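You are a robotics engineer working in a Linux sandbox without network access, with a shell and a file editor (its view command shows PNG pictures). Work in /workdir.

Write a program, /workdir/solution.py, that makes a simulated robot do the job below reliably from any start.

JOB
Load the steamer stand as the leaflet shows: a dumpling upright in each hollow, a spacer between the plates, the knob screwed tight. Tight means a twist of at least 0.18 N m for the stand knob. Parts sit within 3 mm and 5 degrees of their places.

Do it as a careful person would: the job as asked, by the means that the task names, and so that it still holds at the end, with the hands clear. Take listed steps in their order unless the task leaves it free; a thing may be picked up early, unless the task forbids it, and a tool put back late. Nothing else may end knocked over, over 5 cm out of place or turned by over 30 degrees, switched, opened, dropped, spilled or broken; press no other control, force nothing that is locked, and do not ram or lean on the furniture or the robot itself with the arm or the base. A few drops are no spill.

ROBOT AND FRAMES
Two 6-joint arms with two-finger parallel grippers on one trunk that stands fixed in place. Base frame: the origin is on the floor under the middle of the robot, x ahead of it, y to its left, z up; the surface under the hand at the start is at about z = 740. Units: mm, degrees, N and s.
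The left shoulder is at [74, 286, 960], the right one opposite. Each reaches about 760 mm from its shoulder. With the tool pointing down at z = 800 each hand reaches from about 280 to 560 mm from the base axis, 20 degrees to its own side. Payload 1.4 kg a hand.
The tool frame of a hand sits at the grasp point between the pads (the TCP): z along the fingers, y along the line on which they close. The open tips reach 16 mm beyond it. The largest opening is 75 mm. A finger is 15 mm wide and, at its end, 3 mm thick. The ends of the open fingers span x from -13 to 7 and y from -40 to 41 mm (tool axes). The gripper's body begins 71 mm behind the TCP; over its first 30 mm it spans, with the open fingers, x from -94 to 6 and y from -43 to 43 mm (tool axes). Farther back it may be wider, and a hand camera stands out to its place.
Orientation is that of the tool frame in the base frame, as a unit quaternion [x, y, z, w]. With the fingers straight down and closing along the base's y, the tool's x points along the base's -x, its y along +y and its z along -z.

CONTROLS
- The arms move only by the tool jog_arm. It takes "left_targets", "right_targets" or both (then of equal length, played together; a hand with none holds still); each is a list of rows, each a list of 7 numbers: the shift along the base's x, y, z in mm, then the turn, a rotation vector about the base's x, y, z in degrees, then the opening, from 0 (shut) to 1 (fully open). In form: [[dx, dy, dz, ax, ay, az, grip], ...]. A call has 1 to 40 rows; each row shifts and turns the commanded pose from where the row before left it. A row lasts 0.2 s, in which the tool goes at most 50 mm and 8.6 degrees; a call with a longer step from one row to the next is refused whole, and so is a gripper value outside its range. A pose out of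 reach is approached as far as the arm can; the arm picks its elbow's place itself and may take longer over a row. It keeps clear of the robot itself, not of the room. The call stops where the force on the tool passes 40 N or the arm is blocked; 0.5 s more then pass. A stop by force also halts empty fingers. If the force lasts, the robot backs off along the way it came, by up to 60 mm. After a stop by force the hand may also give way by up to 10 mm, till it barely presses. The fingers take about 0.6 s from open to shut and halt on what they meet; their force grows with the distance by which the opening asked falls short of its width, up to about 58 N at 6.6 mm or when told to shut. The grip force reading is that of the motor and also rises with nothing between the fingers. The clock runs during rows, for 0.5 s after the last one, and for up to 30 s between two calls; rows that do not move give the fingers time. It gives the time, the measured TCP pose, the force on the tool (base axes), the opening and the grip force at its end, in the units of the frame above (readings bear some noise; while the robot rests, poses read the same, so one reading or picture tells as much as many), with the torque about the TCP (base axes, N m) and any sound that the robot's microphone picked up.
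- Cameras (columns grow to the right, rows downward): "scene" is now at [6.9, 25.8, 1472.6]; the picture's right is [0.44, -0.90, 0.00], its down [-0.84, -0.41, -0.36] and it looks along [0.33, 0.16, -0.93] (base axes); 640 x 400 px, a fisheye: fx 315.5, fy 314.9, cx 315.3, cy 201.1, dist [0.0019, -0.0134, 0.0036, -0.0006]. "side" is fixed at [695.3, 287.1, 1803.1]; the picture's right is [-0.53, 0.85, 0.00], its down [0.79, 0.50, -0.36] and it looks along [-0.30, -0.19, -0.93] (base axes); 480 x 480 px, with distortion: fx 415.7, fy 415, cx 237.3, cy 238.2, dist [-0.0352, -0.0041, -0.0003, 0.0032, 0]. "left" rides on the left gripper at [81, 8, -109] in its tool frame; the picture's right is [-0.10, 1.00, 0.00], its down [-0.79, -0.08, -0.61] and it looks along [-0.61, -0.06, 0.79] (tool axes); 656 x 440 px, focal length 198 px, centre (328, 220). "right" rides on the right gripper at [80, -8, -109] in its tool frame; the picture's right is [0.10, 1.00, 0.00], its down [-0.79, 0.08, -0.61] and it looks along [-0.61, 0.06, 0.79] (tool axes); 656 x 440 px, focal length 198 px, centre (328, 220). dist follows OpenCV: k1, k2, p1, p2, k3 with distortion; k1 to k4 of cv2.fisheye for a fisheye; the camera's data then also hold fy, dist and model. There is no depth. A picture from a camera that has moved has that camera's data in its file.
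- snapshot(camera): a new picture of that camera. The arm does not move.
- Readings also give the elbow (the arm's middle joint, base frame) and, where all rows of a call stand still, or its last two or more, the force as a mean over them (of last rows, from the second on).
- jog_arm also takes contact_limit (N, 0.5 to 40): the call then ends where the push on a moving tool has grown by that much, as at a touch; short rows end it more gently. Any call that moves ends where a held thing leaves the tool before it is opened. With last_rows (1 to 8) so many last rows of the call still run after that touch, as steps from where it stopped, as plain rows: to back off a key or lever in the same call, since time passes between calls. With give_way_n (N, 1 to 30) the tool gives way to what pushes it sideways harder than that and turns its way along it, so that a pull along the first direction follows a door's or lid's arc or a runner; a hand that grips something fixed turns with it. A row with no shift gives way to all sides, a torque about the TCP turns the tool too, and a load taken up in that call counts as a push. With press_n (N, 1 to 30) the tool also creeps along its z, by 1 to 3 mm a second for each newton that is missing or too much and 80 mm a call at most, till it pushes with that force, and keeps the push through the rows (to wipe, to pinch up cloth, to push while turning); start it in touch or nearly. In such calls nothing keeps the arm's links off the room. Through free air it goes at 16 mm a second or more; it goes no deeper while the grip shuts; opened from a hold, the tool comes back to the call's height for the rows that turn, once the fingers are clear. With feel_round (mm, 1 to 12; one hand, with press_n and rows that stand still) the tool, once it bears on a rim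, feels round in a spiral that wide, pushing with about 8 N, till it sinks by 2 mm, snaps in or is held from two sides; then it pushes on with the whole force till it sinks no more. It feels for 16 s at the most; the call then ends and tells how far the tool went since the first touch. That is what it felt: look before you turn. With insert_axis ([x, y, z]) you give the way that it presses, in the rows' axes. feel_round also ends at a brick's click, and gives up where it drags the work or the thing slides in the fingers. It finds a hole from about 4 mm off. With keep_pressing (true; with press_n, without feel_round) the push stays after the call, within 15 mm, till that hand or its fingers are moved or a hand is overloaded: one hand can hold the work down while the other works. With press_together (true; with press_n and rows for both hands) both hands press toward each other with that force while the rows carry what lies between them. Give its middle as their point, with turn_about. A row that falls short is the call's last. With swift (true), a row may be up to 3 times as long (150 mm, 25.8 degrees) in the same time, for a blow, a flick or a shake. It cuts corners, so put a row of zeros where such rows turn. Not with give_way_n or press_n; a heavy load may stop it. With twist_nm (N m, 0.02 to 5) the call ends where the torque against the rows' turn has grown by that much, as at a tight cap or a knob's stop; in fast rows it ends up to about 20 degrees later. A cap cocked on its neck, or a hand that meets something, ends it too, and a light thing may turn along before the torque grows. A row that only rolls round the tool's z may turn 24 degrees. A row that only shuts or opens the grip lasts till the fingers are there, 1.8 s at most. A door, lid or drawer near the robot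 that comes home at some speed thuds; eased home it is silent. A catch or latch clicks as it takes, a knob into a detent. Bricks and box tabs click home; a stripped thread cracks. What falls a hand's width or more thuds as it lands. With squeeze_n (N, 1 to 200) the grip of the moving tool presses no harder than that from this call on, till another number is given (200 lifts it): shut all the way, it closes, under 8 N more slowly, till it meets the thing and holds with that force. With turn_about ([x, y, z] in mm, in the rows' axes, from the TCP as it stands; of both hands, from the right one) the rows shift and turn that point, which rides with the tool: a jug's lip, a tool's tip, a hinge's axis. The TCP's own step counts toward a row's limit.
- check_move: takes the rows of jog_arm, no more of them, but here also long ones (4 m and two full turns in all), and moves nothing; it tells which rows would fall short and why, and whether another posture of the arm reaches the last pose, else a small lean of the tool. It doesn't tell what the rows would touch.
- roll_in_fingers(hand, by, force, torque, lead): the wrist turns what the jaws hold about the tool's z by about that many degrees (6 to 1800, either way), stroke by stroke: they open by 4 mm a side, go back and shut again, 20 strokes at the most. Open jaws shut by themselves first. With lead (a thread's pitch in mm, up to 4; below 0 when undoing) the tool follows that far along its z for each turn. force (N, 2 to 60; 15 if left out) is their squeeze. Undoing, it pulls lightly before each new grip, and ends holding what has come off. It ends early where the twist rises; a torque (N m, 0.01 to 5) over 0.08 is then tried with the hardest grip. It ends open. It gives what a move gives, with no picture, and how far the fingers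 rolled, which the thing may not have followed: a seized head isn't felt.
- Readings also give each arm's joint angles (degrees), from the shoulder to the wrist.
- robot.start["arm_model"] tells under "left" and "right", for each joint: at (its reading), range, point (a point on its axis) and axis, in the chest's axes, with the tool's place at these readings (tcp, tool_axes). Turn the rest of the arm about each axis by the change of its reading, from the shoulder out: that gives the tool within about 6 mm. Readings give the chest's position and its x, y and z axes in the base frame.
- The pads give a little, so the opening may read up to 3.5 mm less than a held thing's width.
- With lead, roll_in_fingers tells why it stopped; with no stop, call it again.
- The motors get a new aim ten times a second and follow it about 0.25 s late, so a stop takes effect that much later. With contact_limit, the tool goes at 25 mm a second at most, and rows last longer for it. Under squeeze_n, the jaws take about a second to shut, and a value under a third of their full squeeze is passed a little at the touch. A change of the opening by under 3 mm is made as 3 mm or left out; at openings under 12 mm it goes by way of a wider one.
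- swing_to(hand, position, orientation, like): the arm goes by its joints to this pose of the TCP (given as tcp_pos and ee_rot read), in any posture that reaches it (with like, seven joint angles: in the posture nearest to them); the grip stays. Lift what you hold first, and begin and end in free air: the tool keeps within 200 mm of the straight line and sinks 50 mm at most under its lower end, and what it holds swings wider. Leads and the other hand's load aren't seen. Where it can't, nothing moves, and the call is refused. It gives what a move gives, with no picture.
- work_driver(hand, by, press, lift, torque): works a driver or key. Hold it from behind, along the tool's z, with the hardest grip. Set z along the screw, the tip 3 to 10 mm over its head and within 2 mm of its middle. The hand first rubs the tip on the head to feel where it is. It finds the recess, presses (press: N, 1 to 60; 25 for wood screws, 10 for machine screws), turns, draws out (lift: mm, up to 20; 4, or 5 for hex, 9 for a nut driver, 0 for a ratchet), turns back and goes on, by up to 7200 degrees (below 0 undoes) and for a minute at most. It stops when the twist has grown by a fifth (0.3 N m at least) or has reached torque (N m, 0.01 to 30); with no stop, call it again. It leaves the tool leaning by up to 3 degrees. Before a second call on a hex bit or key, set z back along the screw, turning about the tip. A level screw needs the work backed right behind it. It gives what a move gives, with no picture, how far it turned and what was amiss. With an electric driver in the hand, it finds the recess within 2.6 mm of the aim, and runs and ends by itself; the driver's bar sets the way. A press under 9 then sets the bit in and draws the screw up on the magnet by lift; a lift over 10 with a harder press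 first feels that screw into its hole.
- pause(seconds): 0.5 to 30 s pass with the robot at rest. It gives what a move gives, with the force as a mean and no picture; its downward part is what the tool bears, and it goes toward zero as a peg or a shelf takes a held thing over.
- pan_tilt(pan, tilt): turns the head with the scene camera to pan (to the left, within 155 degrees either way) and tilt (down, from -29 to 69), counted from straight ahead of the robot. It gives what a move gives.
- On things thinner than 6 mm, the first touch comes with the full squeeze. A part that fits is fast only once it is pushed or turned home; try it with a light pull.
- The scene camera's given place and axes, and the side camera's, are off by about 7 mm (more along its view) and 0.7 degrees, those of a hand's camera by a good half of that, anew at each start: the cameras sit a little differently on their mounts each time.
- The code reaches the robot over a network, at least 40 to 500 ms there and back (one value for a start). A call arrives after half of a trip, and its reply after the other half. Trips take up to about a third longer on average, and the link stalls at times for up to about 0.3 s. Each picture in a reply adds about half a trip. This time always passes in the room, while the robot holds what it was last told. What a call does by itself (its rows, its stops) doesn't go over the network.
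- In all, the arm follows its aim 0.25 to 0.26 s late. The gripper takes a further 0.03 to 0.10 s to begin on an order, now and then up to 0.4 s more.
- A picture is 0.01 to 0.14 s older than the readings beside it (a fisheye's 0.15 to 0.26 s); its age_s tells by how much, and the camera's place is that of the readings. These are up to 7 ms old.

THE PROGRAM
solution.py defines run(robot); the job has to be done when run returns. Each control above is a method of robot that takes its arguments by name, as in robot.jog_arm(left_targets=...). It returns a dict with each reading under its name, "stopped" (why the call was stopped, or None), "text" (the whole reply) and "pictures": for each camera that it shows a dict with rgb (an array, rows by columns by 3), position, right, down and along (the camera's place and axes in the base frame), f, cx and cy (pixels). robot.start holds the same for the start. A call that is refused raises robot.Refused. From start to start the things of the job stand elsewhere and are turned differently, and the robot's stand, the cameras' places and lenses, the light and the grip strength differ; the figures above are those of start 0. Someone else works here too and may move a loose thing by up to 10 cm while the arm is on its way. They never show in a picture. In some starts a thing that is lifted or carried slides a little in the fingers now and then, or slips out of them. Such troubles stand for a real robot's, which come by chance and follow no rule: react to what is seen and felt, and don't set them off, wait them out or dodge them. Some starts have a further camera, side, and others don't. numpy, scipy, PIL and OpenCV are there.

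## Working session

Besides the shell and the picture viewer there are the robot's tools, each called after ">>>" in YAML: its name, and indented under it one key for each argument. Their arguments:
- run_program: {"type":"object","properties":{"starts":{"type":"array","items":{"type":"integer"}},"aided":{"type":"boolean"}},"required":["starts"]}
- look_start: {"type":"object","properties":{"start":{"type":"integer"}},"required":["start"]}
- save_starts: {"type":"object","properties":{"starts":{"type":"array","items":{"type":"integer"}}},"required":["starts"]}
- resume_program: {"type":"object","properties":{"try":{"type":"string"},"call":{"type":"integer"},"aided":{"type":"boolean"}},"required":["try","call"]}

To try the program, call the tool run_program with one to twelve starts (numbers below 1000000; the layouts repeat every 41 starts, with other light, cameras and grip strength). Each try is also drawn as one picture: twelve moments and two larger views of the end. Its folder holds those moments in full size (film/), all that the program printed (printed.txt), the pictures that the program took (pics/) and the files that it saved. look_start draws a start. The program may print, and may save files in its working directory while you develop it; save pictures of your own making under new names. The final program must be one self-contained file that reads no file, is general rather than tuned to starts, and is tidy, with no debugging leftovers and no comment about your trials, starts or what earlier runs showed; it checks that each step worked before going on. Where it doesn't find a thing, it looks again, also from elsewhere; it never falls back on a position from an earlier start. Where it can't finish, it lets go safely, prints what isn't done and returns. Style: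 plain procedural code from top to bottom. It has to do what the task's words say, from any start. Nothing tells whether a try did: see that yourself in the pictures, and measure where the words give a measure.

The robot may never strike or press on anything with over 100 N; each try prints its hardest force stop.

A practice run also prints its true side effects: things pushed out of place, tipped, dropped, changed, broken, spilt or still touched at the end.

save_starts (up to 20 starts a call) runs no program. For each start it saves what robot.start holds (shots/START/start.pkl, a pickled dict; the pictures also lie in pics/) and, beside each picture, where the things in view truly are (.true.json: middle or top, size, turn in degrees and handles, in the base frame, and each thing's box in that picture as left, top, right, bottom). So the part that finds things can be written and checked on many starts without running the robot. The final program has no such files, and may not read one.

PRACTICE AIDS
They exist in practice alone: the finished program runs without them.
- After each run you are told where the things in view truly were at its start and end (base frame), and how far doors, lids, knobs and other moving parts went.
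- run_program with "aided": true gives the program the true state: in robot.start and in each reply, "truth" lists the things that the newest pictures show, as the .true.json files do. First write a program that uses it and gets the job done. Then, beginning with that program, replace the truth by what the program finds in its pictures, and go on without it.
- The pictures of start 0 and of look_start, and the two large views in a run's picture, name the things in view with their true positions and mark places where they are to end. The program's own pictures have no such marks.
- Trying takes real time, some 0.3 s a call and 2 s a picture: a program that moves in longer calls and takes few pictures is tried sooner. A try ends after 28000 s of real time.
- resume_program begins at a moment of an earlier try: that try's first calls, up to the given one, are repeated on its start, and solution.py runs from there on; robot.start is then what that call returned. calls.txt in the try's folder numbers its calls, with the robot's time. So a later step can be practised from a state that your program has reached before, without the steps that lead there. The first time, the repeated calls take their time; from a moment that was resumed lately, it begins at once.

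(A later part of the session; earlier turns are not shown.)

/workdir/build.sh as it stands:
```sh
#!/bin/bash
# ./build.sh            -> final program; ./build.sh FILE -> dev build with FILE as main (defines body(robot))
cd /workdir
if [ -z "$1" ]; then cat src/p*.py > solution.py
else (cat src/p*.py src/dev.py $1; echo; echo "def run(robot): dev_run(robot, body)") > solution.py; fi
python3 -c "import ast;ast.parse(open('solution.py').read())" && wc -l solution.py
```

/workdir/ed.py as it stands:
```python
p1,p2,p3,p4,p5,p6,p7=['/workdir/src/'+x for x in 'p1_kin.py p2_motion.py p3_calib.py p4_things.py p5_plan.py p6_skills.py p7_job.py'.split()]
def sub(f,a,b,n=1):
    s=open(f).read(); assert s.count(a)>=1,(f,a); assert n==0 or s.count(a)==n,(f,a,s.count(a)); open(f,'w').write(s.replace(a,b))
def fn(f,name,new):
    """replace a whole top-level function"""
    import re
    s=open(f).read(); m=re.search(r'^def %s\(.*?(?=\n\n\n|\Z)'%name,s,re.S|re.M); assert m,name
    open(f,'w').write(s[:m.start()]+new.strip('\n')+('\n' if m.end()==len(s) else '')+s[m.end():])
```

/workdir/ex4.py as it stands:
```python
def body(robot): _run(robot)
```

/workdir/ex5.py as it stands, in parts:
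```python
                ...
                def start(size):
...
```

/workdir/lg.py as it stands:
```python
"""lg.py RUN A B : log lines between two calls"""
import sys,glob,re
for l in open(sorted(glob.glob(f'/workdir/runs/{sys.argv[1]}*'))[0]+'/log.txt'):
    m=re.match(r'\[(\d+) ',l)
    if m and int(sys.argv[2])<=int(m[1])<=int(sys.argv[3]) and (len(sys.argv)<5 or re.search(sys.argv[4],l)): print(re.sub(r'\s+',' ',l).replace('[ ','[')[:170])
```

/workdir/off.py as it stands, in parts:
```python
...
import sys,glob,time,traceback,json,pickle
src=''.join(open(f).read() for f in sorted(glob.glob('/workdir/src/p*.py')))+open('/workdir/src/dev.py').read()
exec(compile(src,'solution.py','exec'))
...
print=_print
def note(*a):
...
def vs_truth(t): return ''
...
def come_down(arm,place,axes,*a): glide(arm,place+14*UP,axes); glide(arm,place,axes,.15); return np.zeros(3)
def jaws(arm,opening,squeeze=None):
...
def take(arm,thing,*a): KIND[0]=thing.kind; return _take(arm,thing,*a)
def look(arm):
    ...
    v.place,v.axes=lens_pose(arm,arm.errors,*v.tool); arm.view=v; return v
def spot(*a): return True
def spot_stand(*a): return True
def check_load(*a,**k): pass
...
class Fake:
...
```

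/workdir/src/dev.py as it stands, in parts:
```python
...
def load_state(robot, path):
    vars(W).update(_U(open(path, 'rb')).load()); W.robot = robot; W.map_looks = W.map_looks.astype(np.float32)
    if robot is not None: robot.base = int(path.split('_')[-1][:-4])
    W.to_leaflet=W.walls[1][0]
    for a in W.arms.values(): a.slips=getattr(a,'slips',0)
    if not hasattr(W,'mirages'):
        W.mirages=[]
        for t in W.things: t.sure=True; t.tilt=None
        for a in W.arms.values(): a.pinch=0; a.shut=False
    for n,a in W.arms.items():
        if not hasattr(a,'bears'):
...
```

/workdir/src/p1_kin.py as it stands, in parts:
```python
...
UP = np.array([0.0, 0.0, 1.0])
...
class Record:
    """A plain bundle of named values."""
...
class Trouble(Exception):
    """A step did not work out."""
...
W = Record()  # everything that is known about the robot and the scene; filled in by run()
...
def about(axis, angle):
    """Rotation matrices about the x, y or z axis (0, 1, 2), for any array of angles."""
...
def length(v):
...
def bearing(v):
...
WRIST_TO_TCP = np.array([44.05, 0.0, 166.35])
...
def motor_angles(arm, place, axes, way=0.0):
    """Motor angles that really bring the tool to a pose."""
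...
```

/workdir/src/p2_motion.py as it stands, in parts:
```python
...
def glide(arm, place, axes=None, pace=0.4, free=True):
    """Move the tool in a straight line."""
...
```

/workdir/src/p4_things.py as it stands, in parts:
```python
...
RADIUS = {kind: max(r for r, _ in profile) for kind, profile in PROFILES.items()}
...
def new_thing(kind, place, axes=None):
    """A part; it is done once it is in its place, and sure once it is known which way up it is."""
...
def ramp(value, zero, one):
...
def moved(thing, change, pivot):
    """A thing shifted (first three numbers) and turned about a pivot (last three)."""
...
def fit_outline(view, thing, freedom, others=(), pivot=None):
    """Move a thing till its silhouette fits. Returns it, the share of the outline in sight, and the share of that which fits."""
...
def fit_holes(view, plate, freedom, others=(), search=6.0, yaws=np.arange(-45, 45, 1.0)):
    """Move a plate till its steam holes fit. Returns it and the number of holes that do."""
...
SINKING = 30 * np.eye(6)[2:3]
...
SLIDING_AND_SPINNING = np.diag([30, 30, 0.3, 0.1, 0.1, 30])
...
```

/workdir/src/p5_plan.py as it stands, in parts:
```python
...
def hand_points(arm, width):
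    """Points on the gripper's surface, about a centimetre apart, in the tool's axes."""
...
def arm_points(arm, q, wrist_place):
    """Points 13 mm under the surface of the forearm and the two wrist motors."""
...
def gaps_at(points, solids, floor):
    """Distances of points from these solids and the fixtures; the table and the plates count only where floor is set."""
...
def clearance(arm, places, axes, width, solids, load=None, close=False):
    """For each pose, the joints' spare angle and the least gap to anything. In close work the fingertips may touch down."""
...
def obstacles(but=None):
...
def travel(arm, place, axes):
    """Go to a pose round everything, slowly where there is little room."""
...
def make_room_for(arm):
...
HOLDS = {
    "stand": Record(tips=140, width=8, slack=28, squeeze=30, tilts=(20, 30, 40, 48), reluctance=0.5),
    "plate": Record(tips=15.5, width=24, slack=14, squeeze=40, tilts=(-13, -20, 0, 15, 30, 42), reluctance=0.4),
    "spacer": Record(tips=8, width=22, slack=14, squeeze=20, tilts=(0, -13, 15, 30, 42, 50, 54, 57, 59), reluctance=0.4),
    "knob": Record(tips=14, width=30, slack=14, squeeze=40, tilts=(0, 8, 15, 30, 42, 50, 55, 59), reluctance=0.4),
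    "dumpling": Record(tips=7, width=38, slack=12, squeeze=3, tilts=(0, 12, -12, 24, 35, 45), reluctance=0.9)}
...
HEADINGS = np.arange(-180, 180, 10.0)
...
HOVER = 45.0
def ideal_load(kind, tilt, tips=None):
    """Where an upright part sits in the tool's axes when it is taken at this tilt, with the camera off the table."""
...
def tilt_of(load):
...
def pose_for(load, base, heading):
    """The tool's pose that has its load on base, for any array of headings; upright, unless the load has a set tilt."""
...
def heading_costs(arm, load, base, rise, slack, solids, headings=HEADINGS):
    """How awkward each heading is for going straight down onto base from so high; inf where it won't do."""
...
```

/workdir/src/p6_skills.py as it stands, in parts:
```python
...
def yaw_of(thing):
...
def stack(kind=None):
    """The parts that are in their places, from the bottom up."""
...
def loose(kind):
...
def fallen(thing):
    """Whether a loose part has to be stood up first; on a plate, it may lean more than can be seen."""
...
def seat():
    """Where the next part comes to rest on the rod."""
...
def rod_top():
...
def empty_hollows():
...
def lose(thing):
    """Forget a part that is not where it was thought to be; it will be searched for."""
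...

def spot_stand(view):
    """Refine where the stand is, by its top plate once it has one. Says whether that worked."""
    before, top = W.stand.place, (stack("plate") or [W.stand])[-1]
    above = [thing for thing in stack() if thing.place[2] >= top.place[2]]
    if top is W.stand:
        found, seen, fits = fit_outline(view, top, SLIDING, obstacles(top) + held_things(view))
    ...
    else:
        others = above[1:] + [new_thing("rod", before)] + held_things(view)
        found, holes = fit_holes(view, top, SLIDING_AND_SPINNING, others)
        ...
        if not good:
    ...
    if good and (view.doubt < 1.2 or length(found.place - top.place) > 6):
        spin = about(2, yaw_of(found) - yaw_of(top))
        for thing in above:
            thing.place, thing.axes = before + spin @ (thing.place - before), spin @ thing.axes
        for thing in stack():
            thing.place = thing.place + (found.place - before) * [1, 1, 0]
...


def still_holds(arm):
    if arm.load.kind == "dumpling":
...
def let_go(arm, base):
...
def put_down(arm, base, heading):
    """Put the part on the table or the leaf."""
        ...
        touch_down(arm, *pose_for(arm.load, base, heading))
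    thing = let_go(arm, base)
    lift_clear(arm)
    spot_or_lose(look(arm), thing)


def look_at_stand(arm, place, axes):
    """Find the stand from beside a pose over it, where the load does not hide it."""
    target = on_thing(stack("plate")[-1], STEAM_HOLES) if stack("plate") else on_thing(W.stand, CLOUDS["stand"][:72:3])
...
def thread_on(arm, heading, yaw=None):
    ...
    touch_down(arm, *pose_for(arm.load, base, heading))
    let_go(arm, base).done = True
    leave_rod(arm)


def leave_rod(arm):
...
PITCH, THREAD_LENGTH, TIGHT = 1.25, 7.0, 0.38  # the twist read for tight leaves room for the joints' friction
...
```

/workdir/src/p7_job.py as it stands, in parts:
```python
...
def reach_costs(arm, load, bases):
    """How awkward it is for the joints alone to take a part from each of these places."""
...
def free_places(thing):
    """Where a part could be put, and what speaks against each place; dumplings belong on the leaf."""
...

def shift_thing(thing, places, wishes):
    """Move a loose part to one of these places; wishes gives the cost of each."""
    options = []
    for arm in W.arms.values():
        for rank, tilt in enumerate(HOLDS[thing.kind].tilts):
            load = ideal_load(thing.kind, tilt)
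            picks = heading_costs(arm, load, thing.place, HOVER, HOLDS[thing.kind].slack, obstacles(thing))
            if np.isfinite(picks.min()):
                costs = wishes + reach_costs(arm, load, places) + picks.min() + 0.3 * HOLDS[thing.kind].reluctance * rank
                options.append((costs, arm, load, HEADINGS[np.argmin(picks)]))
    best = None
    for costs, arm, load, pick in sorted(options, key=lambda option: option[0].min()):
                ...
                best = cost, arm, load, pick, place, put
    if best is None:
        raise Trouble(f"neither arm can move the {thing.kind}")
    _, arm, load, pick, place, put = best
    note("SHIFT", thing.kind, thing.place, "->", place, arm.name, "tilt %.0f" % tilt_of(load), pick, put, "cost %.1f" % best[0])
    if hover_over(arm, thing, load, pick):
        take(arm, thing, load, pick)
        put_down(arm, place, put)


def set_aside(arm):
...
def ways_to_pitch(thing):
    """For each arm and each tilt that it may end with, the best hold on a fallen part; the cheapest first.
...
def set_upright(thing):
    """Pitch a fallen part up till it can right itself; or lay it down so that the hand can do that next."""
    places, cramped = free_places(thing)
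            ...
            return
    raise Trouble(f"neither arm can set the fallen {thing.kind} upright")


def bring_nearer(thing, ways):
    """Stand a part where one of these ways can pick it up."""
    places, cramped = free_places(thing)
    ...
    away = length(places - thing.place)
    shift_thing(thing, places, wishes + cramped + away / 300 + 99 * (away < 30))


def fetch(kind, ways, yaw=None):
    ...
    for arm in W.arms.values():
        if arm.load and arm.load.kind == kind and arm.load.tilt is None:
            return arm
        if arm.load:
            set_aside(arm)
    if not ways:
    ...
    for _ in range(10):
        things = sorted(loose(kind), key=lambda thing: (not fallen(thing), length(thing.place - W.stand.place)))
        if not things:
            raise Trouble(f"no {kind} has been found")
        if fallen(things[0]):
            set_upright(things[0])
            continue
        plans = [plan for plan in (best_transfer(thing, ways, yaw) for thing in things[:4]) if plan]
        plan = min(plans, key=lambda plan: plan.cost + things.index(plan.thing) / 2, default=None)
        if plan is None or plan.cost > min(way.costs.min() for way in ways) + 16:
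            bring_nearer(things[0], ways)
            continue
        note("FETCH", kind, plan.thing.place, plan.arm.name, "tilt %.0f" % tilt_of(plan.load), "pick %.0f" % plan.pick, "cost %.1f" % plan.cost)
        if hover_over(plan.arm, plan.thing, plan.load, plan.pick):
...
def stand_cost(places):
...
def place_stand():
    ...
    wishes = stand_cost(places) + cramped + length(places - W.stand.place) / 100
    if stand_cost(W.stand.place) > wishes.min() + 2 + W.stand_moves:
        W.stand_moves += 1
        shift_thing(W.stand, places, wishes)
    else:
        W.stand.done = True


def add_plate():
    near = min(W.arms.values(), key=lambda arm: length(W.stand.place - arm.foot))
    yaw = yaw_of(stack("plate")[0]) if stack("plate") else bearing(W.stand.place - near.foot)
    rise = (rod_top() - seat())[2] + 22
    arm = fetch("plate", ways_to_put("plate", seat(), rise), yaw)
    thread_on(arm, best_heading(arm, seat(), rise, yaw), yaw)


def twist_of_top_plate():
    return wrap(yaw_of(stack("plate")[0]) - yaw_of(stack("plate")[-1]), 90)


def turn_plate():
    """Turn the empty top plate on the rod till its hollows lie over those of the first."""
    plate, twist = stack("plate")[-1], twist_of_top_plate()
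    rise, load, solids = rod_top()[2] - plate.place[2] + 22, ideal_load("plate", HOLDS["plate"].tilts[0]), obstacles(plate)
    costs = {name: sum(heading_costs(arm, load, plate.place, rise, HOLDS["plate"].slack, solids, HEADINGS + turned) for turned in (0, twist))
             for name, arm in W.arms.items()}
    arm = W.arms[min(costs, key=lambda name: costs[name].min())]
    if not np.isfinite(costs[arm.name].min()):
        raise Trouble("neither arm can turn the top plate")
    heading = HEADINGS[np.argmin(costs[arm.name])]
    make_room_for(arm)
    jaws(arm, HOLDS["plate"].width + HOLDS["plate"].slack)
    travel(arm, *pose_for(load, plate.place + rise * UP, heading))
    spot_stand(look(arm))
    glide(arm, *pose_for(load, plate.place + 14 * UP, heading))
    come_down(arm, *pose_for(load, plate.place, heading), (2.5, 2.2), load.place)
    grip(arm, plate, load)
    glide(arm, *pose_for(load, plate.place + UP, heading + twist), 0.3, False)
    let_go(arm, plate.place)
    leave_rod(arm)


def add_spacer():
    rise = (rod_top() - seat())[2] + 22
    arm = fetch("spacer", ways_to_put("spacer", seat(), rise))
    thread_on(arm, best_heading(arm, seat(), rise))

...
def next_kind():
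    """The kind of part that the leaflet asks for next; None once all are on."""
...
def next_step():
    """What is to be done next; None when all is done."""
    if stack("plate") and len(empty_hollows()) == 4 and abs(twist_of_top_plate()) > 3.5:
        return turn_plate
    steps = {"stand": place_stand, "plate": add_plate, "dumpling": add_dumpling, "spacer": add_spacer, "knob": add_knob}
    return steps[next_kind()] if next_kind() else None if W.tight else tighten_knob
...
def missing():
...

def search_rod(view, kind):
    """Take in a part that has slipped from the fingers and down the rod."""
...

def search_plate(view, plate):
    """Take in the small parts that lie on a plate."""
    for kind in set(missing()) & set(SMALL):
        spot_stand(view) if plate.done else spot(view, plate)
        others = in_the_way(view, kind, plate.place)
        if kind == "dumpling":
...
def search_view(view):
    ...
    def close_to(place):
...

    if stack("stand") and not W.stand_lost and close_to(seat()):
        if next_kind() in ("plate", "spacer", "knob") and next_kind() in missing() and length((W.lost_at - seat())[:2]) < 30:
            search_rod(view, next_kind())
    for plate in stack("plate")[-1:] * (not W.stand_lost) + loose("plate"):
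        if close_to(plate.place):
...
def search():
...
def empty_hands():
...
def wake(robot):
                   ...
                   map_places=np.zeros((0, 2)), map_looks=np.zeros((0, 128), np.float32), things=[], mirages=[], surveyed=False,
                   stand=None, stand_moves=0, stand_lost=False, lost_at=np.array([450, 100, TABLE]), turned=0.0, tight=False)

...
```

>>> resume_program:
  try: "036_start14"
  call: 367
  aided: true

```text
start 14: the program ran to its end; ended at 770 s after 20 calls; force stops 0; side effects: none; picture: runs/039_start14/film.png
truly, at the start (base frame, mm): steamer stand middle [606.0, 183.0, 824.0], turned -116.0 degrees; steamer plate middle [446.0, 365.0, 754.0], turned -90.0 degrees; rice dumpling middle [414.0, -33.0, 764.0], turned -96.0 degrees; rice dumpling middle [407.0, -101.0, 764.0], turned -59.0 degrees; rice dumpling middle [400.0, -169.0, 764.0], turned -22.0 degrees; rice dumpling middle [393.0, -236.0, 764.0], turned 15.0 degrees; brass spacer middle [575.0, 42.0, 752.0], turned -100.0 degrees; steamer plate middle [446.0, 565.0, 754.0], turned -70.0 degrees; rice dumpling middle [482.0, -41.0, 764.0], turned -59.0 degrees; rice dumpling middle [475.0, -108.0, 764.0], turned -22.0 degrees; rice dumpling middle [467.0, -176.0, 764.0], turned 15.0 degrees; rice dumpling middle [460.0, -244.0, 764.0], turned 52.0 degrees; brass spacer middle [697.0, 22.0, 752.0], turned -54.0 degrees; steamer plate middle [620.0, 462.0, 754.0], turned -52.0 degrees; rice dumpling middle [550.0, -48.0, 764.0], turned -22.0 degrees; rice dumpling middle [542.0, -116.0, 764.0], turned 15.0 degrees
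truly, at the end (base frame, mm): steamer stand middle [400.0, 167.0, 824.0], turned -126.0 degrees; steamer plate middle [399.0, 166.0, 776.0], turned -111.0 degrees; rice dumpling middle [446.0, 187.0, 785.0], turned -176.0 degrees; rice dumpling middle [355.0, 147.0, 785.0], turned 125.0 degrees; rice dumpling middle [400.0, -169.0, 764.0], turned -22.0 degrees; rice dumpling middle [393.0, -236.0, 764.0], turned 15.0 degrees; brass spacer middle [575.0, 42.0, 752.0], turned -100.0 degrees; steamer plate middle [446.0, 565.0, 754.0], turned -70.0 degrees; rice dumpling middle [381.0, 213.0, 785.0], turned 122.0 degrees; rice dumpling middle [419.0, 118.0, 785.0], turned 48.0 degrees; rice dumpling middle [467.0, -176.0, 764.0], turned 15.0 degrees; rice dumpling middle [460.0, -244.0, 764.0], turned 52.0 degrees; brass spacer middle [697.0, 22.0, 752.0], turned -54.0 degrees; steamer plate middle [620.0, 462.0, 754.0], turned -52.0 degrees; rice dumpling middle [550.0, -48.0, 764.0], turned -22.0 degrees; rice dumpling middle [542.0, -116.0, 764.0], turned 15.0 degrees
real 18 cpu 1
```

```bash
cd /workdir; python3 lg.py 039_start14 0 999;  python3 cl.py 039_start14 1 8
```

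```text
[368 746s] PRINT [1] stopped in row 3 (right hand): the held thing left the tool; the commanded pose is now the measured one 
[368 746s] the right arm stopped short: stopped in row 3 (right hand): the held thing left the tool; the commanded pose is now the measured one 
[369 747s] PRINT [2] stopped in row 3 (right hand): the held thing left the tool; the commanded pose is now the measured one 
[369 747s] the right arm stopped short: stopped in row 3 (right hand): the held thing left the tool; the commanded pose is now the measured one 
[370 748s] PRINT [3] stopped in row 1 (right hand): the held thing left the tool; the commanded pose is now the measured one 
[374 753s] ok 31.3 4.7 29.7 
[375 753s] pleats 0.74 
[375 753s] in hand dumpling True [-1.94 0.01] [0. 0. 0.] 31.3 4.7 T [1.7 -2.6 -2.5] tilt 1 
[377 755s] pleats 0.74 
[377 755s] in hand dumpling True [-1.83 -0.01] [0. 0. 0.] 31.3 4.2 T [0.9 -2. -2.5] tilt 1 
[377 755s] stack [-0.08 -0.04 0.35] 0.1 15 doubt 0.78 T [1.5 -0.5 -0.3] tilt 0 
[379 759s] down [-1.63 0.67 -0.81] [-1.5 -1.9 0.4] 
[381 762s] down [0.81 -1.49 0.66] [-1.8 -1.3 0.3] 
[383 766s] down [0.16 0.72 0.56] [-2.5 -1.5 0.3] 
[387 770s] stack [0.27 0.25 0.29] -0.1 17 doubt 0.66 T [1.3 -0.7 -0.3] tilt 0 
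[387 770s] spot dumpling True (array([418.33, 122.89, 765. ]), array([0.32, 1.89, 0. ]), 0) 0.92 0.19 0.78 doubt 0.66 T [0.7 -4.9 0. ] tilt 0 
[387 770s] NESTED [0.32 1.89 0. ] T [0.7 -4.9 0. ] tilt 0 
1 r 3 ask 31.1  d [-0. -0.  0.] t 746.2 [414.4 116.6 825.4] w 31.3 f 4.1 stopped in row 3 (right hand): the held 
2 r 3 ask 31.1  d [-0. -0.  0.] t 747.3 [414.4 116.6 825.5] w 31.3 f 4.4 stopped in row 3 (right hand): the held 
3 r 1 ask 31.1  d [2. 2. 4.] t 748.4 [414.3 116.8 825.6] w 31.3 f 4.5 stopped in row 1 (right hand): the held 
4 r 1 ask 0.0  d [2. 2. 4.] t 749.3 [414.3 116.8 825.6] w 31.3 f 4.4 
5 r 1 ask 29.7  d [0. 0. 0.] t 750.2 [414.3 116.9 825.7] w 31.3 f 4.3 
6 r 3 ask 29.7  d [-0. -0.  0.] t 751.4 [414.8 116.5 825.7] w 31.3 f 3.9 
7 r 3 ask 29.7  d [ 4.  3. 29.] t 752.7 [415.8 118.  838.9] w 31.3 f 4.7 
8 snap right [([419.0, 119.0, 829.0], 1)]
```

```bash
cd /workdir; cat > e1.py <<'E'
from ed import *
sub(p6,'''def spot_stand(view):
    """Refine where the stand is, by its top plate once it has one. Says whether that worked."""
    before, top = W.stand.place, (stack("plate") or [W.stand])[-1]
    above = [thing for thing in stack() if thing.place[2] >= top.place[2]]
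''','''def top_layer():
    """The top plate, or else the stand, and what it bears."""
    return [thing for thing in stack() if thing.place[2] >= (stack("plate") or [W.stand])[-1].place[2]]


def spin_about_rod(things, angle):
    spin, rod = about(2, angle), W.stand.place
    for thing in things:
        thing.place, thing.axes = rod + spin @ (thing.place - rod), spin @ thing.axes


def spot_stand(view):
    """Refine where the stand is, by its top plate once it has one. Says whether that worked."""
    before, top = W.stand.place, (stack("plate") or [W.stand])[-1]
''')
sub(p6,'others = above[1:] + [new_thing','others = top_layer()[1:] + [new_thing')
sub(p6,'''        spin = about(2, yaw_of(found) - yaw_of(top))
        for thing in above:
            thing.place, thing.axes = before + spin @ (thing.place - before), spin @ thing.axes
''','''        spin_about_rod(top_layer(), yaw_of(found) - yaw_of(top))
''')
sub(p6,'''    let_go(arm, base).done = True
    leave_rod(arm)
''','''    thing = let_go(arm, base)
    thing.done = True
    leave_rod(arm)
    if thing.kind == "spacer" and not on_the_rod(arm.view, "spacer", base):
        lose(thing)
        raise Trouble("the spacer is not to be seen on the rod")
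''')
sub(p6,'''def still_holds(arm):''','''def on_the_rod(view, kind, base):
    """The part, if the picture shows one of this kind on the rod with its base there; else None."""
    guess = new_thing(kind, base)
    if kind == "plate":
        found, holes = fit_holes(view, guess, SLIDING_AND_SPINNING, [new_thing("rod", W.stand.place)])
        guess.axes, guess.done = about(2, yaw_of(found)), holes >= 9
    else:
        found, seen, fits = fit_outline(view, guess, SINKING)
        guess.done = seen > 0.4 and fits > 0.6 and length(found.place - base) < 5
        note("outline %.2f %.2f" % (seen, fits))
    note("on the rod?", kind, guess.done, found.place - guess.place, vs_truth(guess))
    guess.sure = True
    return guess if guess.done else None


def still_holds(arm):''')
s=open(p7).read(); i=s.index('def search_rod'); j=s.index('def search_plate'); open(p7,'w').write(s[:i]+s[j:])
sub(p7,'''    if stack("stand") and not W.stand_lost and close_to(seat()):
        if next_kind() in ("plate", "spacer", "knob") and next_kind() in missing() and length((W.lost_at - seat())[:2]) < 30:
            search_rod(view, next_kind())
''','''    if next_kind() in {"plate", "spacer", "knob"} & set(missing()) and not W.stand_lost and close_to(seat()):
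        if length((W.lost_at - seat())[:2]) < 30:  # it may have slipped from the fingers and down the rod
            found = on_the_rod(view, next_kind(), seat() + THREAD_LENGTH * UP * (next_kind() == "knob"))
            W.things += [found] if found else []
''')
sub(p7,'''        spot_stand(view) if plate.done else spot(view, plate)
        others =''','''        if plate.done:
            spot_stand(view)
        else:
            spot(view, plate)
        others =''')
fn(p7,'turn_plate','''def turn_plate():
    """Turn the top plate on the rod till its hollows lie over those of the first."""
    plate, options = stack("plate")[-1], []
    rise, slack = rod_top()[2] - plate.place[2] + 22, HOLDS["plate"].slack
    solids = [thing for thing in obstacles(plate) if thing.kind != "spacer" or not thing.done]
    for arm, tilt in product(W.arms.values(), HOLDS["plate"].tilts):
        load = ideal_load("plate", tilt)
        costs = heading_costs(arm, load, plate.place, rise, slack, solids) + reach_costs(arm, load, plate.place[None])
        options.append((costs.min() + abs(tilt) / 20, arm, load, HEADINGS[np.argmin(costs)]))
    cost, arm, load, heading = min(options, key=lambda option: option[0])
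    if not np.isfinite(cost):
        raise Trouble("neither arm can turn the top plate")
    note("TURN", twist_of_top_plate(), arm.name, tilt_of(load), heading, cost)
    make_room_for(arm)
    jaws(arm, HOLDS["plate"].width + slack)
    travel(arm, *pose_for(load, plate.place + rise * UP, heading))
    spot_stand(look(arm))
    twist = twist_of_top_plate()
    glide(arm, *pose_for(load, plate.place + 14 * UP, heading))
    come_down(arm, *pose_for(load, plate.place, heading), (2.5, 2.2), load.place)
    jaws(arm, 0, HOLDS["plate"].squeeze)
    glide(arm, *pose_for(load, plate.place + UP, heading + twist), 0.2, False)
    spin_about_rod(top_layer(), twist)
    jaws(arm, HOLDS["plate"].width + slack / 2)
    leave_rod(arm)
''')
sub(p7,'''    if stack("plate") and len(empty_hollows()) == 4 and abs(twist_of_top_plate()) > 3.5:''','''    if stack("plate") and not stack("knob") and abs(twist_of_top_plate()) > 3.5:''')
sub(p7,'''    """Pitch a fallen part up till it can right itself; or lay it down so that the hand can do that next."""''','''    """Pitch a fallen part up till it can right itself, or lay it down so that the hand can do that next. Says whether there was a way."""''')
sub(p7,'''            return
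    raise Trouble(f"neither arm can set the fallen {thing.kind} upright")''','''            return True
    return False''')
sub(p7,'''        if arm.load and arm.load.kind == kind and arm.load.tilt is None:
            return arm
''','''        if arm.load and arm.load.kind == kind and arm.load.tilt is None:
            if any(way.arm is arm and abs(tilt_of(way.load) - tilt_of(arm.load)) < 8 for way in ways):
                return arm
''')
sub(p7,'''        things = sorted(loose(kind), key=lambda thing: (not fallen(thing), length(thing.place - W.stand.place)))
        if not things:
            raise Trouble(f"no {kind} has been found")
        if fallen(things[0]):
            set_upright(things[0])
            continue
''','''        if any(set_upright(thing) for thing in loose(kind) if fallen(thing)):
            continue
        things = sorted((thing for thing in loose(kind) if not fallen(thing)), key=lambda thing: length(thing.place - W.stand.place))
        if not things:
            raise Trouble(f"neither arm can set the fallen {kind} upright" if loose(kind) else f"no {kind} has been found")
''')
E
python3 e1.py; ./build.sh ex4.py; for n in 0 1 2 4 9 10 14 17 18 19 20 21 22 23 24; do ls shots/$n/start.pkl >/dev/null 2>&1 && echo -n "$n "; done; tail -30 off.py
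```

```text
2522 solution.py
0 1 2 4 9 10 14 17 18 19 20 21 22 23 24     """things and fixtures from a saved start; parts hidden by the arms come from start 0, shifted"""
    def load(n):
        st=pickle.load(open(f'/workdir/shots/{n}/start.pkl','rb'))
        T={}
        for f in glob.glob(f'/workdir/shots/{n}/pics/*.true.json'):
            j=json.load(open(f))
            for t in (j if isinstance(j,list) else j['things']): T[t['name'],tuple(t['centre'])]=t
        return st,list(T.values())
    st,T=load(n); fake=Fake(st); fake.snapshot=lambda camera:st; wake(fake)
    view=new_view('scene'); classify(view); map_fixtures(view)
    K={v:k for k,v in NAMES.items()}
    for t in sorted(T,key=lambda t:'stand' not in t['name']):
        k=K[t['name']]; W.things.append(new_thing(k,at_height(t['centre'],TABLE+4*(k=='dumpling')),about(2,t['yaw']) if k=='plate' else None))
    W.stand=W.things[0]; W.surveyed=True; search_view(view)
    for k in missing():
        while k in missing():
            P,c=free_places(new_thing(k,[0,0,0])); ref=np.mean([t.place for t in W.things if t.kind==('spacer' if k=='knob' else k)],0)
            W.things.append(new_thing(k,P[np.argmin(length(P-ref))])); print('   made up',k)
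    for a in W.arms.values(): a.q=PARKED.copy(); a.aim=PARKED.copy(); look(a)
    return loose('knob')[0].place[:2].round()
if __name__=='__main__':
  real_fit=fit_outline
  for f in [a for a in sys.argv[1:] if a[0]!='-']:
    fit_outline=real_fit; d=layout(int(f)) if f.isdigit() else load_state(Fake(None),f)
    fit_outline=fit_outline_; t=time.time(); ROWS[0]=0
    print(f,d,'stand',W.stand.place[:2].round())
    try:
        while next_step(): next_step()()
    except Trouble as e: print('   TROUBLE',len(stack()),e)
    print('   cpu %.0f, motion %.0f s'%(time.time()-t,ROWS[0]/5))
```

```bash
cd /workdir; sed -i 's/^def spot_stand(\*a): return True/def spot_stand(*a): return True\ndef on_the_rod(*a): return True/' off.py; (python3 off.py 0 1 2 4 9 10 14 -q > o1.txt 2>&1 &  python3 off.py 17 18 19 20 21 22 23 24 -q > o2.txt 2>&1; wait); cat o1.txt o2.txt | cut -c1-150 | grep -v "SHIFT stand"
```

```text
0 [ 648. -301.] stand [475.  20.]
   TROUBLE 0 neither arm can move the stand
   cpu 0, motion 0 s
1 [455.  28.] stand [531.  56.]
   TROUBLE 0 neither arm can move the stand
   cpu 0, motion 0 s
2 [ 615. -160.] stand [545.  21.]
   TROUBLE 0 neither arm can move the stand
   cpu 0, motion 0 s
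Traceback (most recent call last):
  File "/workdir/off.py", line 60, in <module>
    fit_outline=real_fit; d=layout(int(f)) if f.isdigit() else load_state(Fake(None),f)
                            ~~~~~~^^^^^^^^
  File "/workdir/off.py", line 46, in layout
    view=new_view('scene'); classify(view); map_fixtures(view)
                                            ~~~~~~~~~~~~^^^^^^
  File "solution.py", line 1193, in map_fixtures
    raise Trouble("the tray is not in sight")
Trouble: the tray is not in sight
17 [ 591. -119.] stand [475. 164.]
   TROUBLE 0 neither arm can move the stand
   cpu 0, motion 0 s
   made up dumpling
18 [481. -87.] stand [497. 171.]
   TROUBLE 0 neither arm can move the stand
   cpu 0, motion 0 s
19 [ 599. -155.] stand [502. 147.]
   TROUBLE 0 neither arm can move the stand
   cpu 0, motion 0 s
20 [ 628. -207.] stand [420.  32.]
   TROUBLE 6 the spacer cannot be put in its place as it is held
   cpu 17, motion 212 s
21 [ 685. -158.] stand [431. 165.]
   TROUBLE 1 neither arm can put the plate in its place
   cpu 0, motion 0 s
22 [ 571. -149.] stand [434. 151.]
   18 SHIFT knob [ 570.53 -149.23  740.  ] -> [526. 192. 740.] left tilt 50 -40.0 -30.0 cost 19.6
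   cpu 40, motion 860 s
23 [ 569. -115.] stand [422. 125.]
   TROUBLE 1 neither arm can put the plate in its place
   cpu 0, motion 0 s
24 [ 785. -143.] stand [591.  83.]
   TROUBLE 0 neither arm can move the stand
   cpu 0, motion 0 s
```

```bash
cd /workdir; python3 - <<'E' > states.txt
import glob,re
best={}
for f in sorted(glob.glob('runs/03[2-6]_start*/state_00_*.pkl'),key=lambda f:(f[5:8],-int(f.split('_')[-1][:-4]))):
    best[int(re.search(r'start(\d+)',f)[1])%41]=f
for k in sorted(best): print(best[k])
E
cat states.txt | tr '\n' ' '; (python3 off.py $(head -8 states.txt) -q > o1.txt 2>&1 &  python3 off.py $(tail -n +9 states.txt) -q > o2.txt 2>&1; wait); cat o1.txt o2.txt | cut -c1-150 | grep -v "SHIFT stand"
```

```text
runs/035_start0/state_00_43.pkl runs/036_start1/state_00_43.pkl runs/036_start2/state_00_43.pkl runs/036_start9/state_00_43.pkl runs/036_start14/state_00_43.pkl runs/036_start18/state_00_43.pkl runs/036_start19/state_00_43.pkl runs/035_start20/state_00_43.pkl runs/036_start21/state_00_43.pkl runs/036_start22/state_00_43.pkl runs/035_start0/state_00_43.pkl None stand [473.  23.]
   18 SHIFT knob [ 626.68 -271.97  740.  ] -> [ 526. -448.  740.] right tilt 30 0.0 -20.0 cost 18.7
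   cpu 44, motion 857 s
runs/036_start1/state_00_43.pkl None stand [528.  57.]
   6 SHIFT spacer [715.6   39.79 740.  ] -> [510. 112. 740.] left tilt 54 -20.0 -20.0 cost 36.7
   cpu 44, motion 897 s
runs/036_start2/state_00_43.pkl None stand [542.  21.]
   6 SHIFT spacer [682.6  -62.78 740.  ] -> [510. 176. 740.] right tilt 50 20.0 50.0 cost 27.2
   12 SHIFT spacer [ 709.16 -106.36  740.  ] -> [ 622. -240.  740.] right tilt 50 10.0 10.0 cost 21.3
   18 SHIFT knob [ 611.08 -169.59  740.  ] -> [ 478. -496.  740.] right tilt 30 10.0 -30.0 cost 19.4
   cpu 63, motion 876 s
runs/036_start9/state_00_43.pkl None stand [515. 229.]
   6 SHIFT spacer [622.11  81.96 740.  ] -> [478. 336. 740.] left tilt 50 -30.0 0.0 cost 27.2
   TROUBLE 12 neither arm can move the spacer
   cpu 20, motion 362 s
runs/036_start14/state_00_43.pkl None stand [603. 185.]
   6 SHIFT spacer [576.99  43.7  740.  ] -> [526. 224. 740.] left tilt 30 -30.0 -10.0 cost 26.2
   12 SHIFT spacer [698.97  23.5  740.  ] -> [574. 224. 740.] left tilt 54 -20.0 -20.0 cost 28.8
   18 SHIFT knob [644.08 -21.62 740.  ] -> [526.  64. 740.] right tilt 42 30.0 40.0 cost 19.5
   cpu 41, motion 896 s
runs/036_start18/state_00_43.pkl None stand [492. 174.]
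   6 SHIFT spacer [613.88 105.19 740.  ] -> [510. 176. 740.] left tilt 30 -20.0 -20.0 cost 26.0
   18 SHIFT knob [ 594.37 -114.38  740.  ] -> [510. 128. 740.] right tilt 50 20.0 70.0 cost 19.7
   cpu 34, motion 837 s
runs/036_start19/state_00_43.pkl None stand [500. 147.]
   6 SHIFT spacer [621.05  29.   740.  ] -> [510. 160. 740.] left tilt 42 -30.0 -30.0 cost 26.3
   18 SHIFT knob [ 625.09 -155.93  740.  ] -> [510. 128. 740.] right tilt 42 10.0 60.0 cost 19.4
   cpu 35, motion 856 s
runs/035_start20/state_00_43.pkl None stand [419.  32.]
   18 SHIFT knob [ 622.03 -201.07  740.  ] -> [ 542. -288.  740.] right tilt 30 10.0 0.0 cost 18.9
   cpu 42, motion 860 s
runs/036_start21/state_00_43.pkl None stand [432. 163.]
   18 SHIFT knob [ 668.51 -146.04  740.  ] -> [542.  96. 740.] right tilt 50 10.0 40.0 cost 19.9
   cpu 31, motion 842 s
runs/036_start22/state_00_43.pkl None stand [434. 150.]
   18 SHIFT knob [ 563.57 -148.62  740.  ] -> [494. 112. 740.] right tilt 42 20.0 50.0 cost 19.0
   cpu 36, motion 861 s
```

```bash
cd /workdir; cat > t1.py <<'E'
from u1 import *
import off
load_state(Fake(None),sys.argv[1]); off.fit_outline=fit_outline_
try:
    while next_step(): next_step()()
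except Trouble as e: print(e)
print(W.stand.place,[(t.kind,t.place.round()) for t in W.things if not t.done and t.kind!='dumpling'])
t=loose(sys.argv[2])[0]
for arm in W.arms.values():
    print(arm.name,length((t.place-arm.foot)[:2]),bearing(t.place-arm.foot))
    for tilt in HOLDS[t.kind].tilts[3:]:
        load=ideal_load(t.kind,tilt); H=bearing(t.place-arm.foot)+np.arange(-40,41,5.); p,ax=pose_for(load,t.place,H)
        sp,g=clearance(arm,p,ax,HOLDS[t.kind].width+HOLDS[t.kind].slack,obstacles(t),close=True)
        sp2,g2=clearance(arm,p+45*UP,ax,HOLDS[t.kind].width+HOLDS[t.kind].slack,obstacles(t),close=True)
        print(tilt,' '.join('.' if min(a,c)<1.5 else '%d/%d'%(min(a,c),min(b,d)) for a,b,c,d in zip(sp,g,sp2,g2)))
E
python3 t1.py runs/036_start9/state_00_43.pkl spacer -q 2>&1 | tail -20
```

```text
   0 SHIFT stand [514.82 228.64 740.  ] -> [366. 224. 740.] left tilt 30 -10.0 -10.0 cost 18.0
   6 SHIFT spacer [622.11  81.96 740.  ] -> [478. 336. 740.] left tilt 50 -30.0 0.0 cost 27.2
neither arm can move the spacer
[366. 224. 740.] [('plate', array([440., 648., 740.])), ('spacer', array([691.,  45., 740.])), ('knob', array([637.,  -1., 740.]))]
left 680.3903465868939 -22.024097326030653
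30 . . . . . . . . . . . . . . . . .
42 . . . . . . . . . . . . . . . . .
50 . . . . . . . . . . . . . . . . .
54 . . . . . . . . . . . . . . . . .
57 . . . . . . . . . . . . . . . . .
59 . . . . . . . 3/-2 5/-2 4/-2 2/-10 . . . . . .
right 718.85896718472 28.667567726132155
30 . . . . . . . . . . . . . . . . .
42 . . . . . . . . . . . . . . . . .
50 . . . . . . . . . . . . . . . . .
54 . . . . . . . . . . . . . . . . .
57 . . . . . . . 4/-2 5/-2 4/-2 . . . . . . .
59 . . . . . 5/-2 9/-2 11/-2 12/-2 11/-2 9/0 5/4 . . . . .
```

```bash
cd /workdir; cat > e1.py <<'E'
from ed import *
sub(p7,'''"""Move a loose part to one of these places; wishes gives the cost of each."""''','''"""Move a loose part to one of these places; wishes gives the cost of each. Says whether there was a way."""''')
sub(p7,'''    if best is None:
        raise Trouble(f"neither arm can move the {thing.kind}")
''','''    if best is None:
        return False
''')
sub(p7,'''        take(arm, thing, load, pick)
        put_down(arm, place, put)
''','''        take(arm, thing, load, pick)
        put_down(arm, place, put)
    return True
''')
sub(p7,'''    """Stand a part where one of these ways can pick it up."""''','''    """Stand a part where one of these ways can pick it up. Says whether there was a way."""''')
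sub(p7,'''    shift_thing(thing, places, wishes + cramped + away / 300 + 99 * (away < 30))
''','''    return shift_thing(thing, places, wishes + cramped + away / 300 + 99 * (away < 30))


def clear_round(thing):
    """Move a loose neighbour away that keeps the hands from a part. Says whether there is one that can be moved."""
    def graspable_without(others):
        things, W.things = W.things, [each for each in W.things if each not in others]
        found = ways_to_pitch(thing) if fallen(thing) else ways_to_pick(thing)
        W.things = things
        return bool(found)

    near = [other for other in obstacles(thing) if not other.done and length(other.place - thing.place) < 160 + RADIUS[other.kind]]
    if near and graspable_without(near):
        for other in sorted(near, key=lambda other: (not graspable_without([other]), length(other.place - thing.place))):
            places, cramped = free_places(other)
            wishes = cramped + 20 * ramp(length(places - thing.place) - RADIUS[other.kind], 200, 80) + length(places - other.place) / 150
            if set_upright(other) if fallen(other) else shift_thing(other, places, wishes):
                return True
    return False
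''')
sub(p7,'''def shift_thing(''','''def ways_to_pick(thing):
    """Every arm and hold that can take an upright part, with the best heading and its cost."""
    ways = []
    for arm, (rank, tilt) in product(W.arms.values(), enumerate(HOLDS[thing.kind].tilts)):
        load = ideal_load(thing.kind, tilt)
        costs = heading_costs(arm, load, thing.place, HOVER, HOLDS[thing.kind].slack, obstacles(thing))
        if np.isfinite(costs.min()):
            ways.append((arm, load, HEADINGS[np.argmin(costs)], costs.min() + 0.3 * HOLDS[thing.kind].reluctance * rank))
    return ways


def shift_thing(''')
sub(p7,'''    options = []
    for arm in W.arms.values():
        for rank, tilt in enumerate(HOLDS[thing.kind].tilts):
            load = ideal_load(thing.kind, tilt)
            picks = heading_costs(arm, load, thing.place, HOVER, HOLDS[thing.kind].slack, obstacles(thing))
            if np.isfinite(picks.min()):
                costs = wishes + reach_costs(arm, load, places) + picks.min() + 0.3 * HOLDS[thing.kind].reluctance * rank
                options.append((costs, arm, load, HEADINGS[np.argmin(picks)]))
''','''    options = [(wishes + reach_costs(arm, load, places) + cost, arm, load, pick) for arm, load, pick, cost in ways_to_pick(thing)]
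''')
sub(p7,'''        if not things:
            raise Trouble(f"neither arm can set the fallen {kind} upright" if loose(kind) else f"no {kind} has been found")
''','')
sub(p7,'''        if plan is None or plan.cost > min(way.costs.min() for way in ways) + 16:
            bring_nearer(things[0], ways)
            continue
''','''        awkward = plan is None or plan.cost > min(way.costs.min() for way in ways) + 16
        if awkward and any(bring_nearer(thing, ways) for thing in things):
            continue
        if plan is None and any(clear_round(thing) for thing in loose(kind)):
            continue
        if plan is None:
            raise Trouble(f"neither arm can take the {kind}" if loose(kind) else f"no {kind} has been found")
''')
sub(p7,'''    if stand_cost(W.stand.place) > wishes.min() + 2 + W.stand_moves:
        W.stand_moves += 1
        shift_thing(W.stand, places, wishes)
    else:
        W.stand.done = True
''','''    W.stand_moves += 1
    if stand_cost(W.stand.place) < wishes.min() + 1 + W.stand_moves:
        W.stand.done = True
    elif not (shift_thing(W.stand, places, wishes) or clear_round(W.stand)):
        raise Trouble("neither arm can move the stand")


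def nearest_arm(place):
    return min(W.arms.values(), key=lambda arm: length((place - arm.foot)[:2]))


def gather():
    """Bring a part nearer that takes a stretched arm, while the stack is not yet in that arm's way."""
    def reach(thing):
        return length((thing.place - nearest_arm(thing.place).foot)[:2])

    empty_hands()
    for thing in sorted(obstacles(), key=reach):
        way = Record(arm=nearest_arm(W.stand.place), load=ideal_load(thing.kind, 0), costs=np.zeros(1))
        if reach(thing) > 640 and not fallen(thing) and (bring_nearer(thing, [way]) or clear_round(thing)):
            return
    W.gathered = True
''')
sub(p7,'''    near = min(W.arms.values(), key=lambda arm: length(W.stand.place - arm.foot))
''','')
sub(p7,"bearing(W.stand.place - near.foot)","bearing(W.stand.place - nearest_arm(W.stand.place).foot)")
sub(p7,'''    steps = {"stand"''','''    if stack("stand") and not W.gathered:
        return gather
    steps = {"stand"''')
sub(p7,"turned=0.0, tight=False)","gathered=False, turned=0.0, tight=False)")
sub('src/dev.py',"    W.to_leaflet=W.walls[1][0]\n","    W.to_leaflet=W.walls[1][0]; W.gathered=getattr(W,'gathered',len(stack())>1)\n")
E
python3 e1.py; (python3 off.py $(head -5 states.txt) -q > o1.txt 2>&1 &  python3 off.py $(tail -n +6 states.txt) -q > o2.txt 2>&1; wait); cat o1.txt o2.txt | cut -c1-150 | grep -v "SHIFT stand"
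```

```text
runs/035_start0/state_00_43.pkl None stand [473.  23.]
   18 SHIFT knob [ 626.68 -271.97  740.  ] -> [ 526. -448.  740.] right tilt 30 0.0 -20.0 cost 18.7
   cpu 45, motion 857 s
runs/036_start1/state_00_43.pkl None stand [528.  57.]
   6 SHIFT spacer [715.6   39.79 740.  ] -> [510. 112. 740.] left tilt 54 -20.0 -20.0 cost 36.7
   cpu 42, motion 897 s
runs/036_start2/state_00_43.pkl None stand [542.  21.]
   6 SHIFT spacer [682.6  -62.78 740.  ] -> [510. 176. 740.] right tilt 50 20.0 50.0 cost 27.2
   12 SHIFT spacer [ 709.16 -106.36  740.  ] -> [ 622. -240.  740.] right tilt 50 10.0 10.0 cost 21.3
   18 SHIFT knob [ 611.08 -169.59  740.  ] -> [ 478. -496.  740.] right tilt 30 10.0 -30.0 cost 19.4
   cpu 56, motion 876 s
runs/036_start9/state_00_43.pkl None stand [515. 229.]
   6 SHIFT spacer [622.11  81.96 740.  ] -> [478. 336. 740.] left tilt 50 -30.0 0.0 cost 27.2
   TROUBLE 12 neither arm can take the spacer
   cpu 18, motion 362 s
runs/036_start14/state_00_43.pkl None stand [603. 185.]
   6 SHIFT spacer [576.99  43.7  740.  ] -> [526. 224. 740.] left tilt 30 -30.0 -10.0 cost 26.2
   12 SHIFT spacer [698.97  23.5  740.  ] -> [574. 224. 740.] left tilt 54 -20.0 -20.0 cost 28.8
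   18 SHIFT knob [644.08 -21.62 740.  ] -> [526.  64. 740.] right tilt 42 30.0 40.0 cost 19.5
   cpu 36, motion 896 s
runs/036_start18/state_00_43.pkl None stand [492. 174.]
   6 SHIFT spacer [613.88 105.19 740.  ] -> [510. 176. 740.] left tilt 30 -20.0 -20.0 cost 26.0
   18 SHIFT knob [ 594.37 -114.38  740.  ] -> [510. 128. 740.] right tilt 50 20.0 70.0 cost 19.7
   cpu 34, motion 837 s
runs/036_start19/state_00_43.pkl None stand [500. 147.]
   6 SHIFT spacer [621.05  29.   740.  ] -> [510. 160. 740.] left tilt 42 -30.0 -30.0 cost 26.3
   18 SHIFT knob [ 625.09 -155.93  740.  ] -> [510. 128. 740.] right tilt 42 10.0 60.0 cost 19.4
   cpu 36, motion 856 s
runs/035_start20/state_00_43.pkl None stand [419.  32.]
   18 SHIFT knob [ 622.03 -201.07  740.  ] -> [ 542. -288.  740.] right tilt 30 10.0 0.0 cost 18.9
   cpu 39, motion 860 s
runs/036_start21/state_00_43.pkl None stand [432. 163.]
   18 SHIFT knob [ 668.51 -146.04  740.  ] -> [542.  96. 740.] right tilt 50 10.0 40.0 cost 19.9
   cpu 30, motion 842 s
runs/036_start22/state_00_43.pkl None stand [434. 150.]
   18 SHIFT knob [ 563.57 -148.62  740.  ] -> [494. 112. 740.] right tilt 42 20.0 50.0 cost 19.0
   cpu 33, motion 861 s
```

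```bash
cd /workdir; sed -i 's/^    vars(W).update(_U(open/    vars(W).clear(); vars(W).update(_U(open/' src/dev.py; (python3 off.py $(sed -n '2,3p' states.txt) -q > o1.txt 2>&1 &  python3 off.py $(sed -n '4,5p' states.txt) -q > o2.txt 2>&1; wait); cat o1.txt o2.txt | cut -c1-150 | grep -v "SHIFT stand"
```

```text
runs/036_start1/state_00_43.pkl None stand [528.  57.]
   1 SHIFT spacer [ 687.26 -155.41  740.  ] -> [494.  64. 740.] right tilt 42 10.0 40.0 cost 14.0
   1 SHIFT spacer [715.6   39.79 740.  ] -> [542. 176. 740.] left tilt 54 -20.0 20.0 cost 24.4
   cpu 43, motion 934 s
runs/036_start2/state_00_43.pkl None stand [542.  21.]
   1 SHIFT spacer [682.6  -62.78 740.  ] -> [334.  96. 740.] right tilt 50 20.0 60.0 cost 15.0
   1 SHIFT spacer [ 709.16 -106.36  740.  ] -> [ 446. -528.  740.] right tilt 50 10.0 -30.0 cost 16.0
   18 SHIFT knob [ 611.08 -169.59  740.  ] -> [ 478. -496.  740.] right tilt 30 10.0 -30.0 cost 19.4
   cpu 53, motion 900 s
runs/036_start9/state_00_43.pkl None stand [515. 229.]
   1 SHIFT knob [636.58  -1.35 740.  ] -> [494. 176. 740.] right tilt 42 40.0 50.0 cost 16.4
   6 SHIFT spacer [622.11  81.96 740.  ] -> [478. 336. 740.] left tilt 50 -50.0 0.0 cost 27.5
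   TROUBLE 12 neither arm can take the spacer
   cpu 21, motion 397 s
runs/036_start14/state_00_43.pkl None stand [603. 185.]
   1 SHIFT knob [644.08 -21.62 740.  ] -> [526. 224. 740.] left tilt 50 -30.0 -10.0 cost 14.0
   1 SHIFT spacer [698.97  23.5  740.  ] -> [494.  64. 740.] left tilt 54 -20.0 -10.0 cost 23.1
   cpu 30, motion 864 s
```

```bash
cd /workdir; cat > t1.py <<'E'
from u1 import *
import off
load_state(Fake(None),sys.argv[1]); off.fit_outline=fit_outline_
while not W.gathered: next_step()()
print(W.stand.place,[(t.kind,t.place.round()) for t in W.things if not t.done and t.kind!='dumpling'])
t=max(loose(sys.argv[2]),key=lambda t:t.place[0])
for arm in W.arms.values():
    print(arm.name,length((t.place-arm.foot)[:2]),bearing(t.place-arm.foot),arm.errors[5,:3])
    for tilt in HOLDS[t.kind].tilts[-3:]:
        load=ideal_load(t.kind,tilt); H=bearing(t.place-arm.foot)+np.arange(-20,21,5.); p,ax=pose_for(load,t.place,H)
        sp,g=clearance(arm,p,ax,HOLDS[t.kind].width+HOLDS[t.kind].slack,obstacles(t),close=True)
        sp2,g2=clearance(arm,p+45*UP,ax,HOLDS[t.kind].width+HOLDS[t.kind].slack,obstacles(t),close=True)
        print(tilt,' '.join('.' if min(a,c)<1.5 else '%d,%d/%d,%d'%(a,c,b,d) for a,b,c,d in zip(sp,g,sp2,g2)))
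    B=hand_points(arm,36); P=p[4]+B@ax[4].T; G=gaps_at(P,obstacles(t),np.ones(len(P),bool)); print(B[G.argmin()],P[G.argmin()],G.min())
    P=arm_points(arm,motor_angles(arm,p[4:5],ax[4:5]),p[4:5]-ax[4:5]@WRIST_TO_TCP)[0]; G=gaps_at(P,obstacles(t),np.ones(len(P),bool)); print(G.argmin(),P[G.argmin()],G.min())
E
python3 t1.py runs/036_start9/state_00_43.pkl spacer -q 2>&1 | tail -20; grep -E "SHIFT|FETCH spacer" runs/03[56]_start9/log.txt | cut -c1-200
```

```text
   0 SHIFT stand [514.82 228.64 740.  ] -> [366. 224. 740.] left tilt 30 -10.0 -10.0 cost 18.0
   1 SHIFT knob [636.58  -1.35 740.  ] -> [494. 176. 740.] right tilt 42 40.0 50.0 cost 16.4
[366. 224. 740.] [('plate', array([397., 418., 740.])), ('plate', array([440., 648., 740.])), ('plate', array([569., 517., 740.])), ('spacer', array([622.,  82., 740.])), ('spacer', array([691.,  45., 740.])), ('knob', array([494., 176., 740.]))]
left 680.3903465868939 -22.024097326030653 [-22.8    2.59   0.94]
54 . . . . . . . . .
57 . . . . . . . . .
59 . . . 3,4/-2,36 5,5/-2,34 4,4/-2,26 2,2/-10,20 . .
[ 100.   -5. -108.] [545.93  98.04 744.6 ] -2.0
0 [499.66 141.76 943.18] 45.0
right 718.85896718472 28.667567726132155 [ 7.85  6.48 -1.91]
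54 . . . . . . . . .
57 . . . 5,4/-2,36 6,5/-2,36 5,4/-2,36 . . .
59 . 5,5/-7,21 9,9/-2,27 11,11/-2,36 12,12/-2,36 11,11/-2,36 9,9/0,36 6,5/4,36 .
[ 100.    -12.33 -116.67] [554.85 -43.5  749.06] -2.0
0 [493.96 -40.8  942.36] 45.0
runs/035_start9/log.txt:[43 101s] SHIFT stand [517.28 229.39 740.  ] -> [374. 224. 740.] left tilt 30 -10.0 -10.0 cost 18.1
runs/036_start9/log.txt:[43 102s] SHIFT stand [514.82 228.64 740.  ] -> [366. 224. 740.] left tilt 30 -10.0 -10.0 cost 18.0
```

```bash
cd /workdir; cat > e1.py <<'E'
from ed import *
sub(p7,'''        load = ideal_load(thing.kind, tilt)
        costs = heading_costs(arm, load, thing.place, HOVER, HOLDS[thing.kind].slack, obstacles(thing))
        if np.isfinite(costs.min()):
            ways.append((arm, load, HEADINGS[np.argmin(costs)],''','''        load, headings = ideal_load(thing.kind, tilt), bearing(thing.place - arm.foot) + HEADINGS / (4 if tilt > 50 else 1)
        costs = heading_costs(arm, load, thing.place, HOVER, HOLDS[thing.kind].slack, obstacles(thing), headings)
        if np.isfinite(costs.min()):
            ways.append((arm, load, headings[np.argmin(costs)],''')
E
python3 e1.py; python3 off.py runs/036_start9/state_00_43.pkl -q; ./build.sh ex4.py
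```

```text
runs/036_start9/state_00_43.pkl None stand [515. 229.]
   0 SHIFT stand [514.82 228.64 740.  ] -> [366. 224. 740.] left tilt 30 -8.917437841131202 -10.0 cost 18.0
   1 SHIFT knob [636.58  -1.35 740.  ] -> [494. 176. 740.] right tilt 42 37.38269036967468 50.0 cost 16.3
   1 SHIFT spacer [690.74  44.86 740.  ] -> [318. 336. 740.] right tilt 59 41.167567726132155 70.0 cost 30.9
   cpu 31, motion 870 s
2565 solution.py
```

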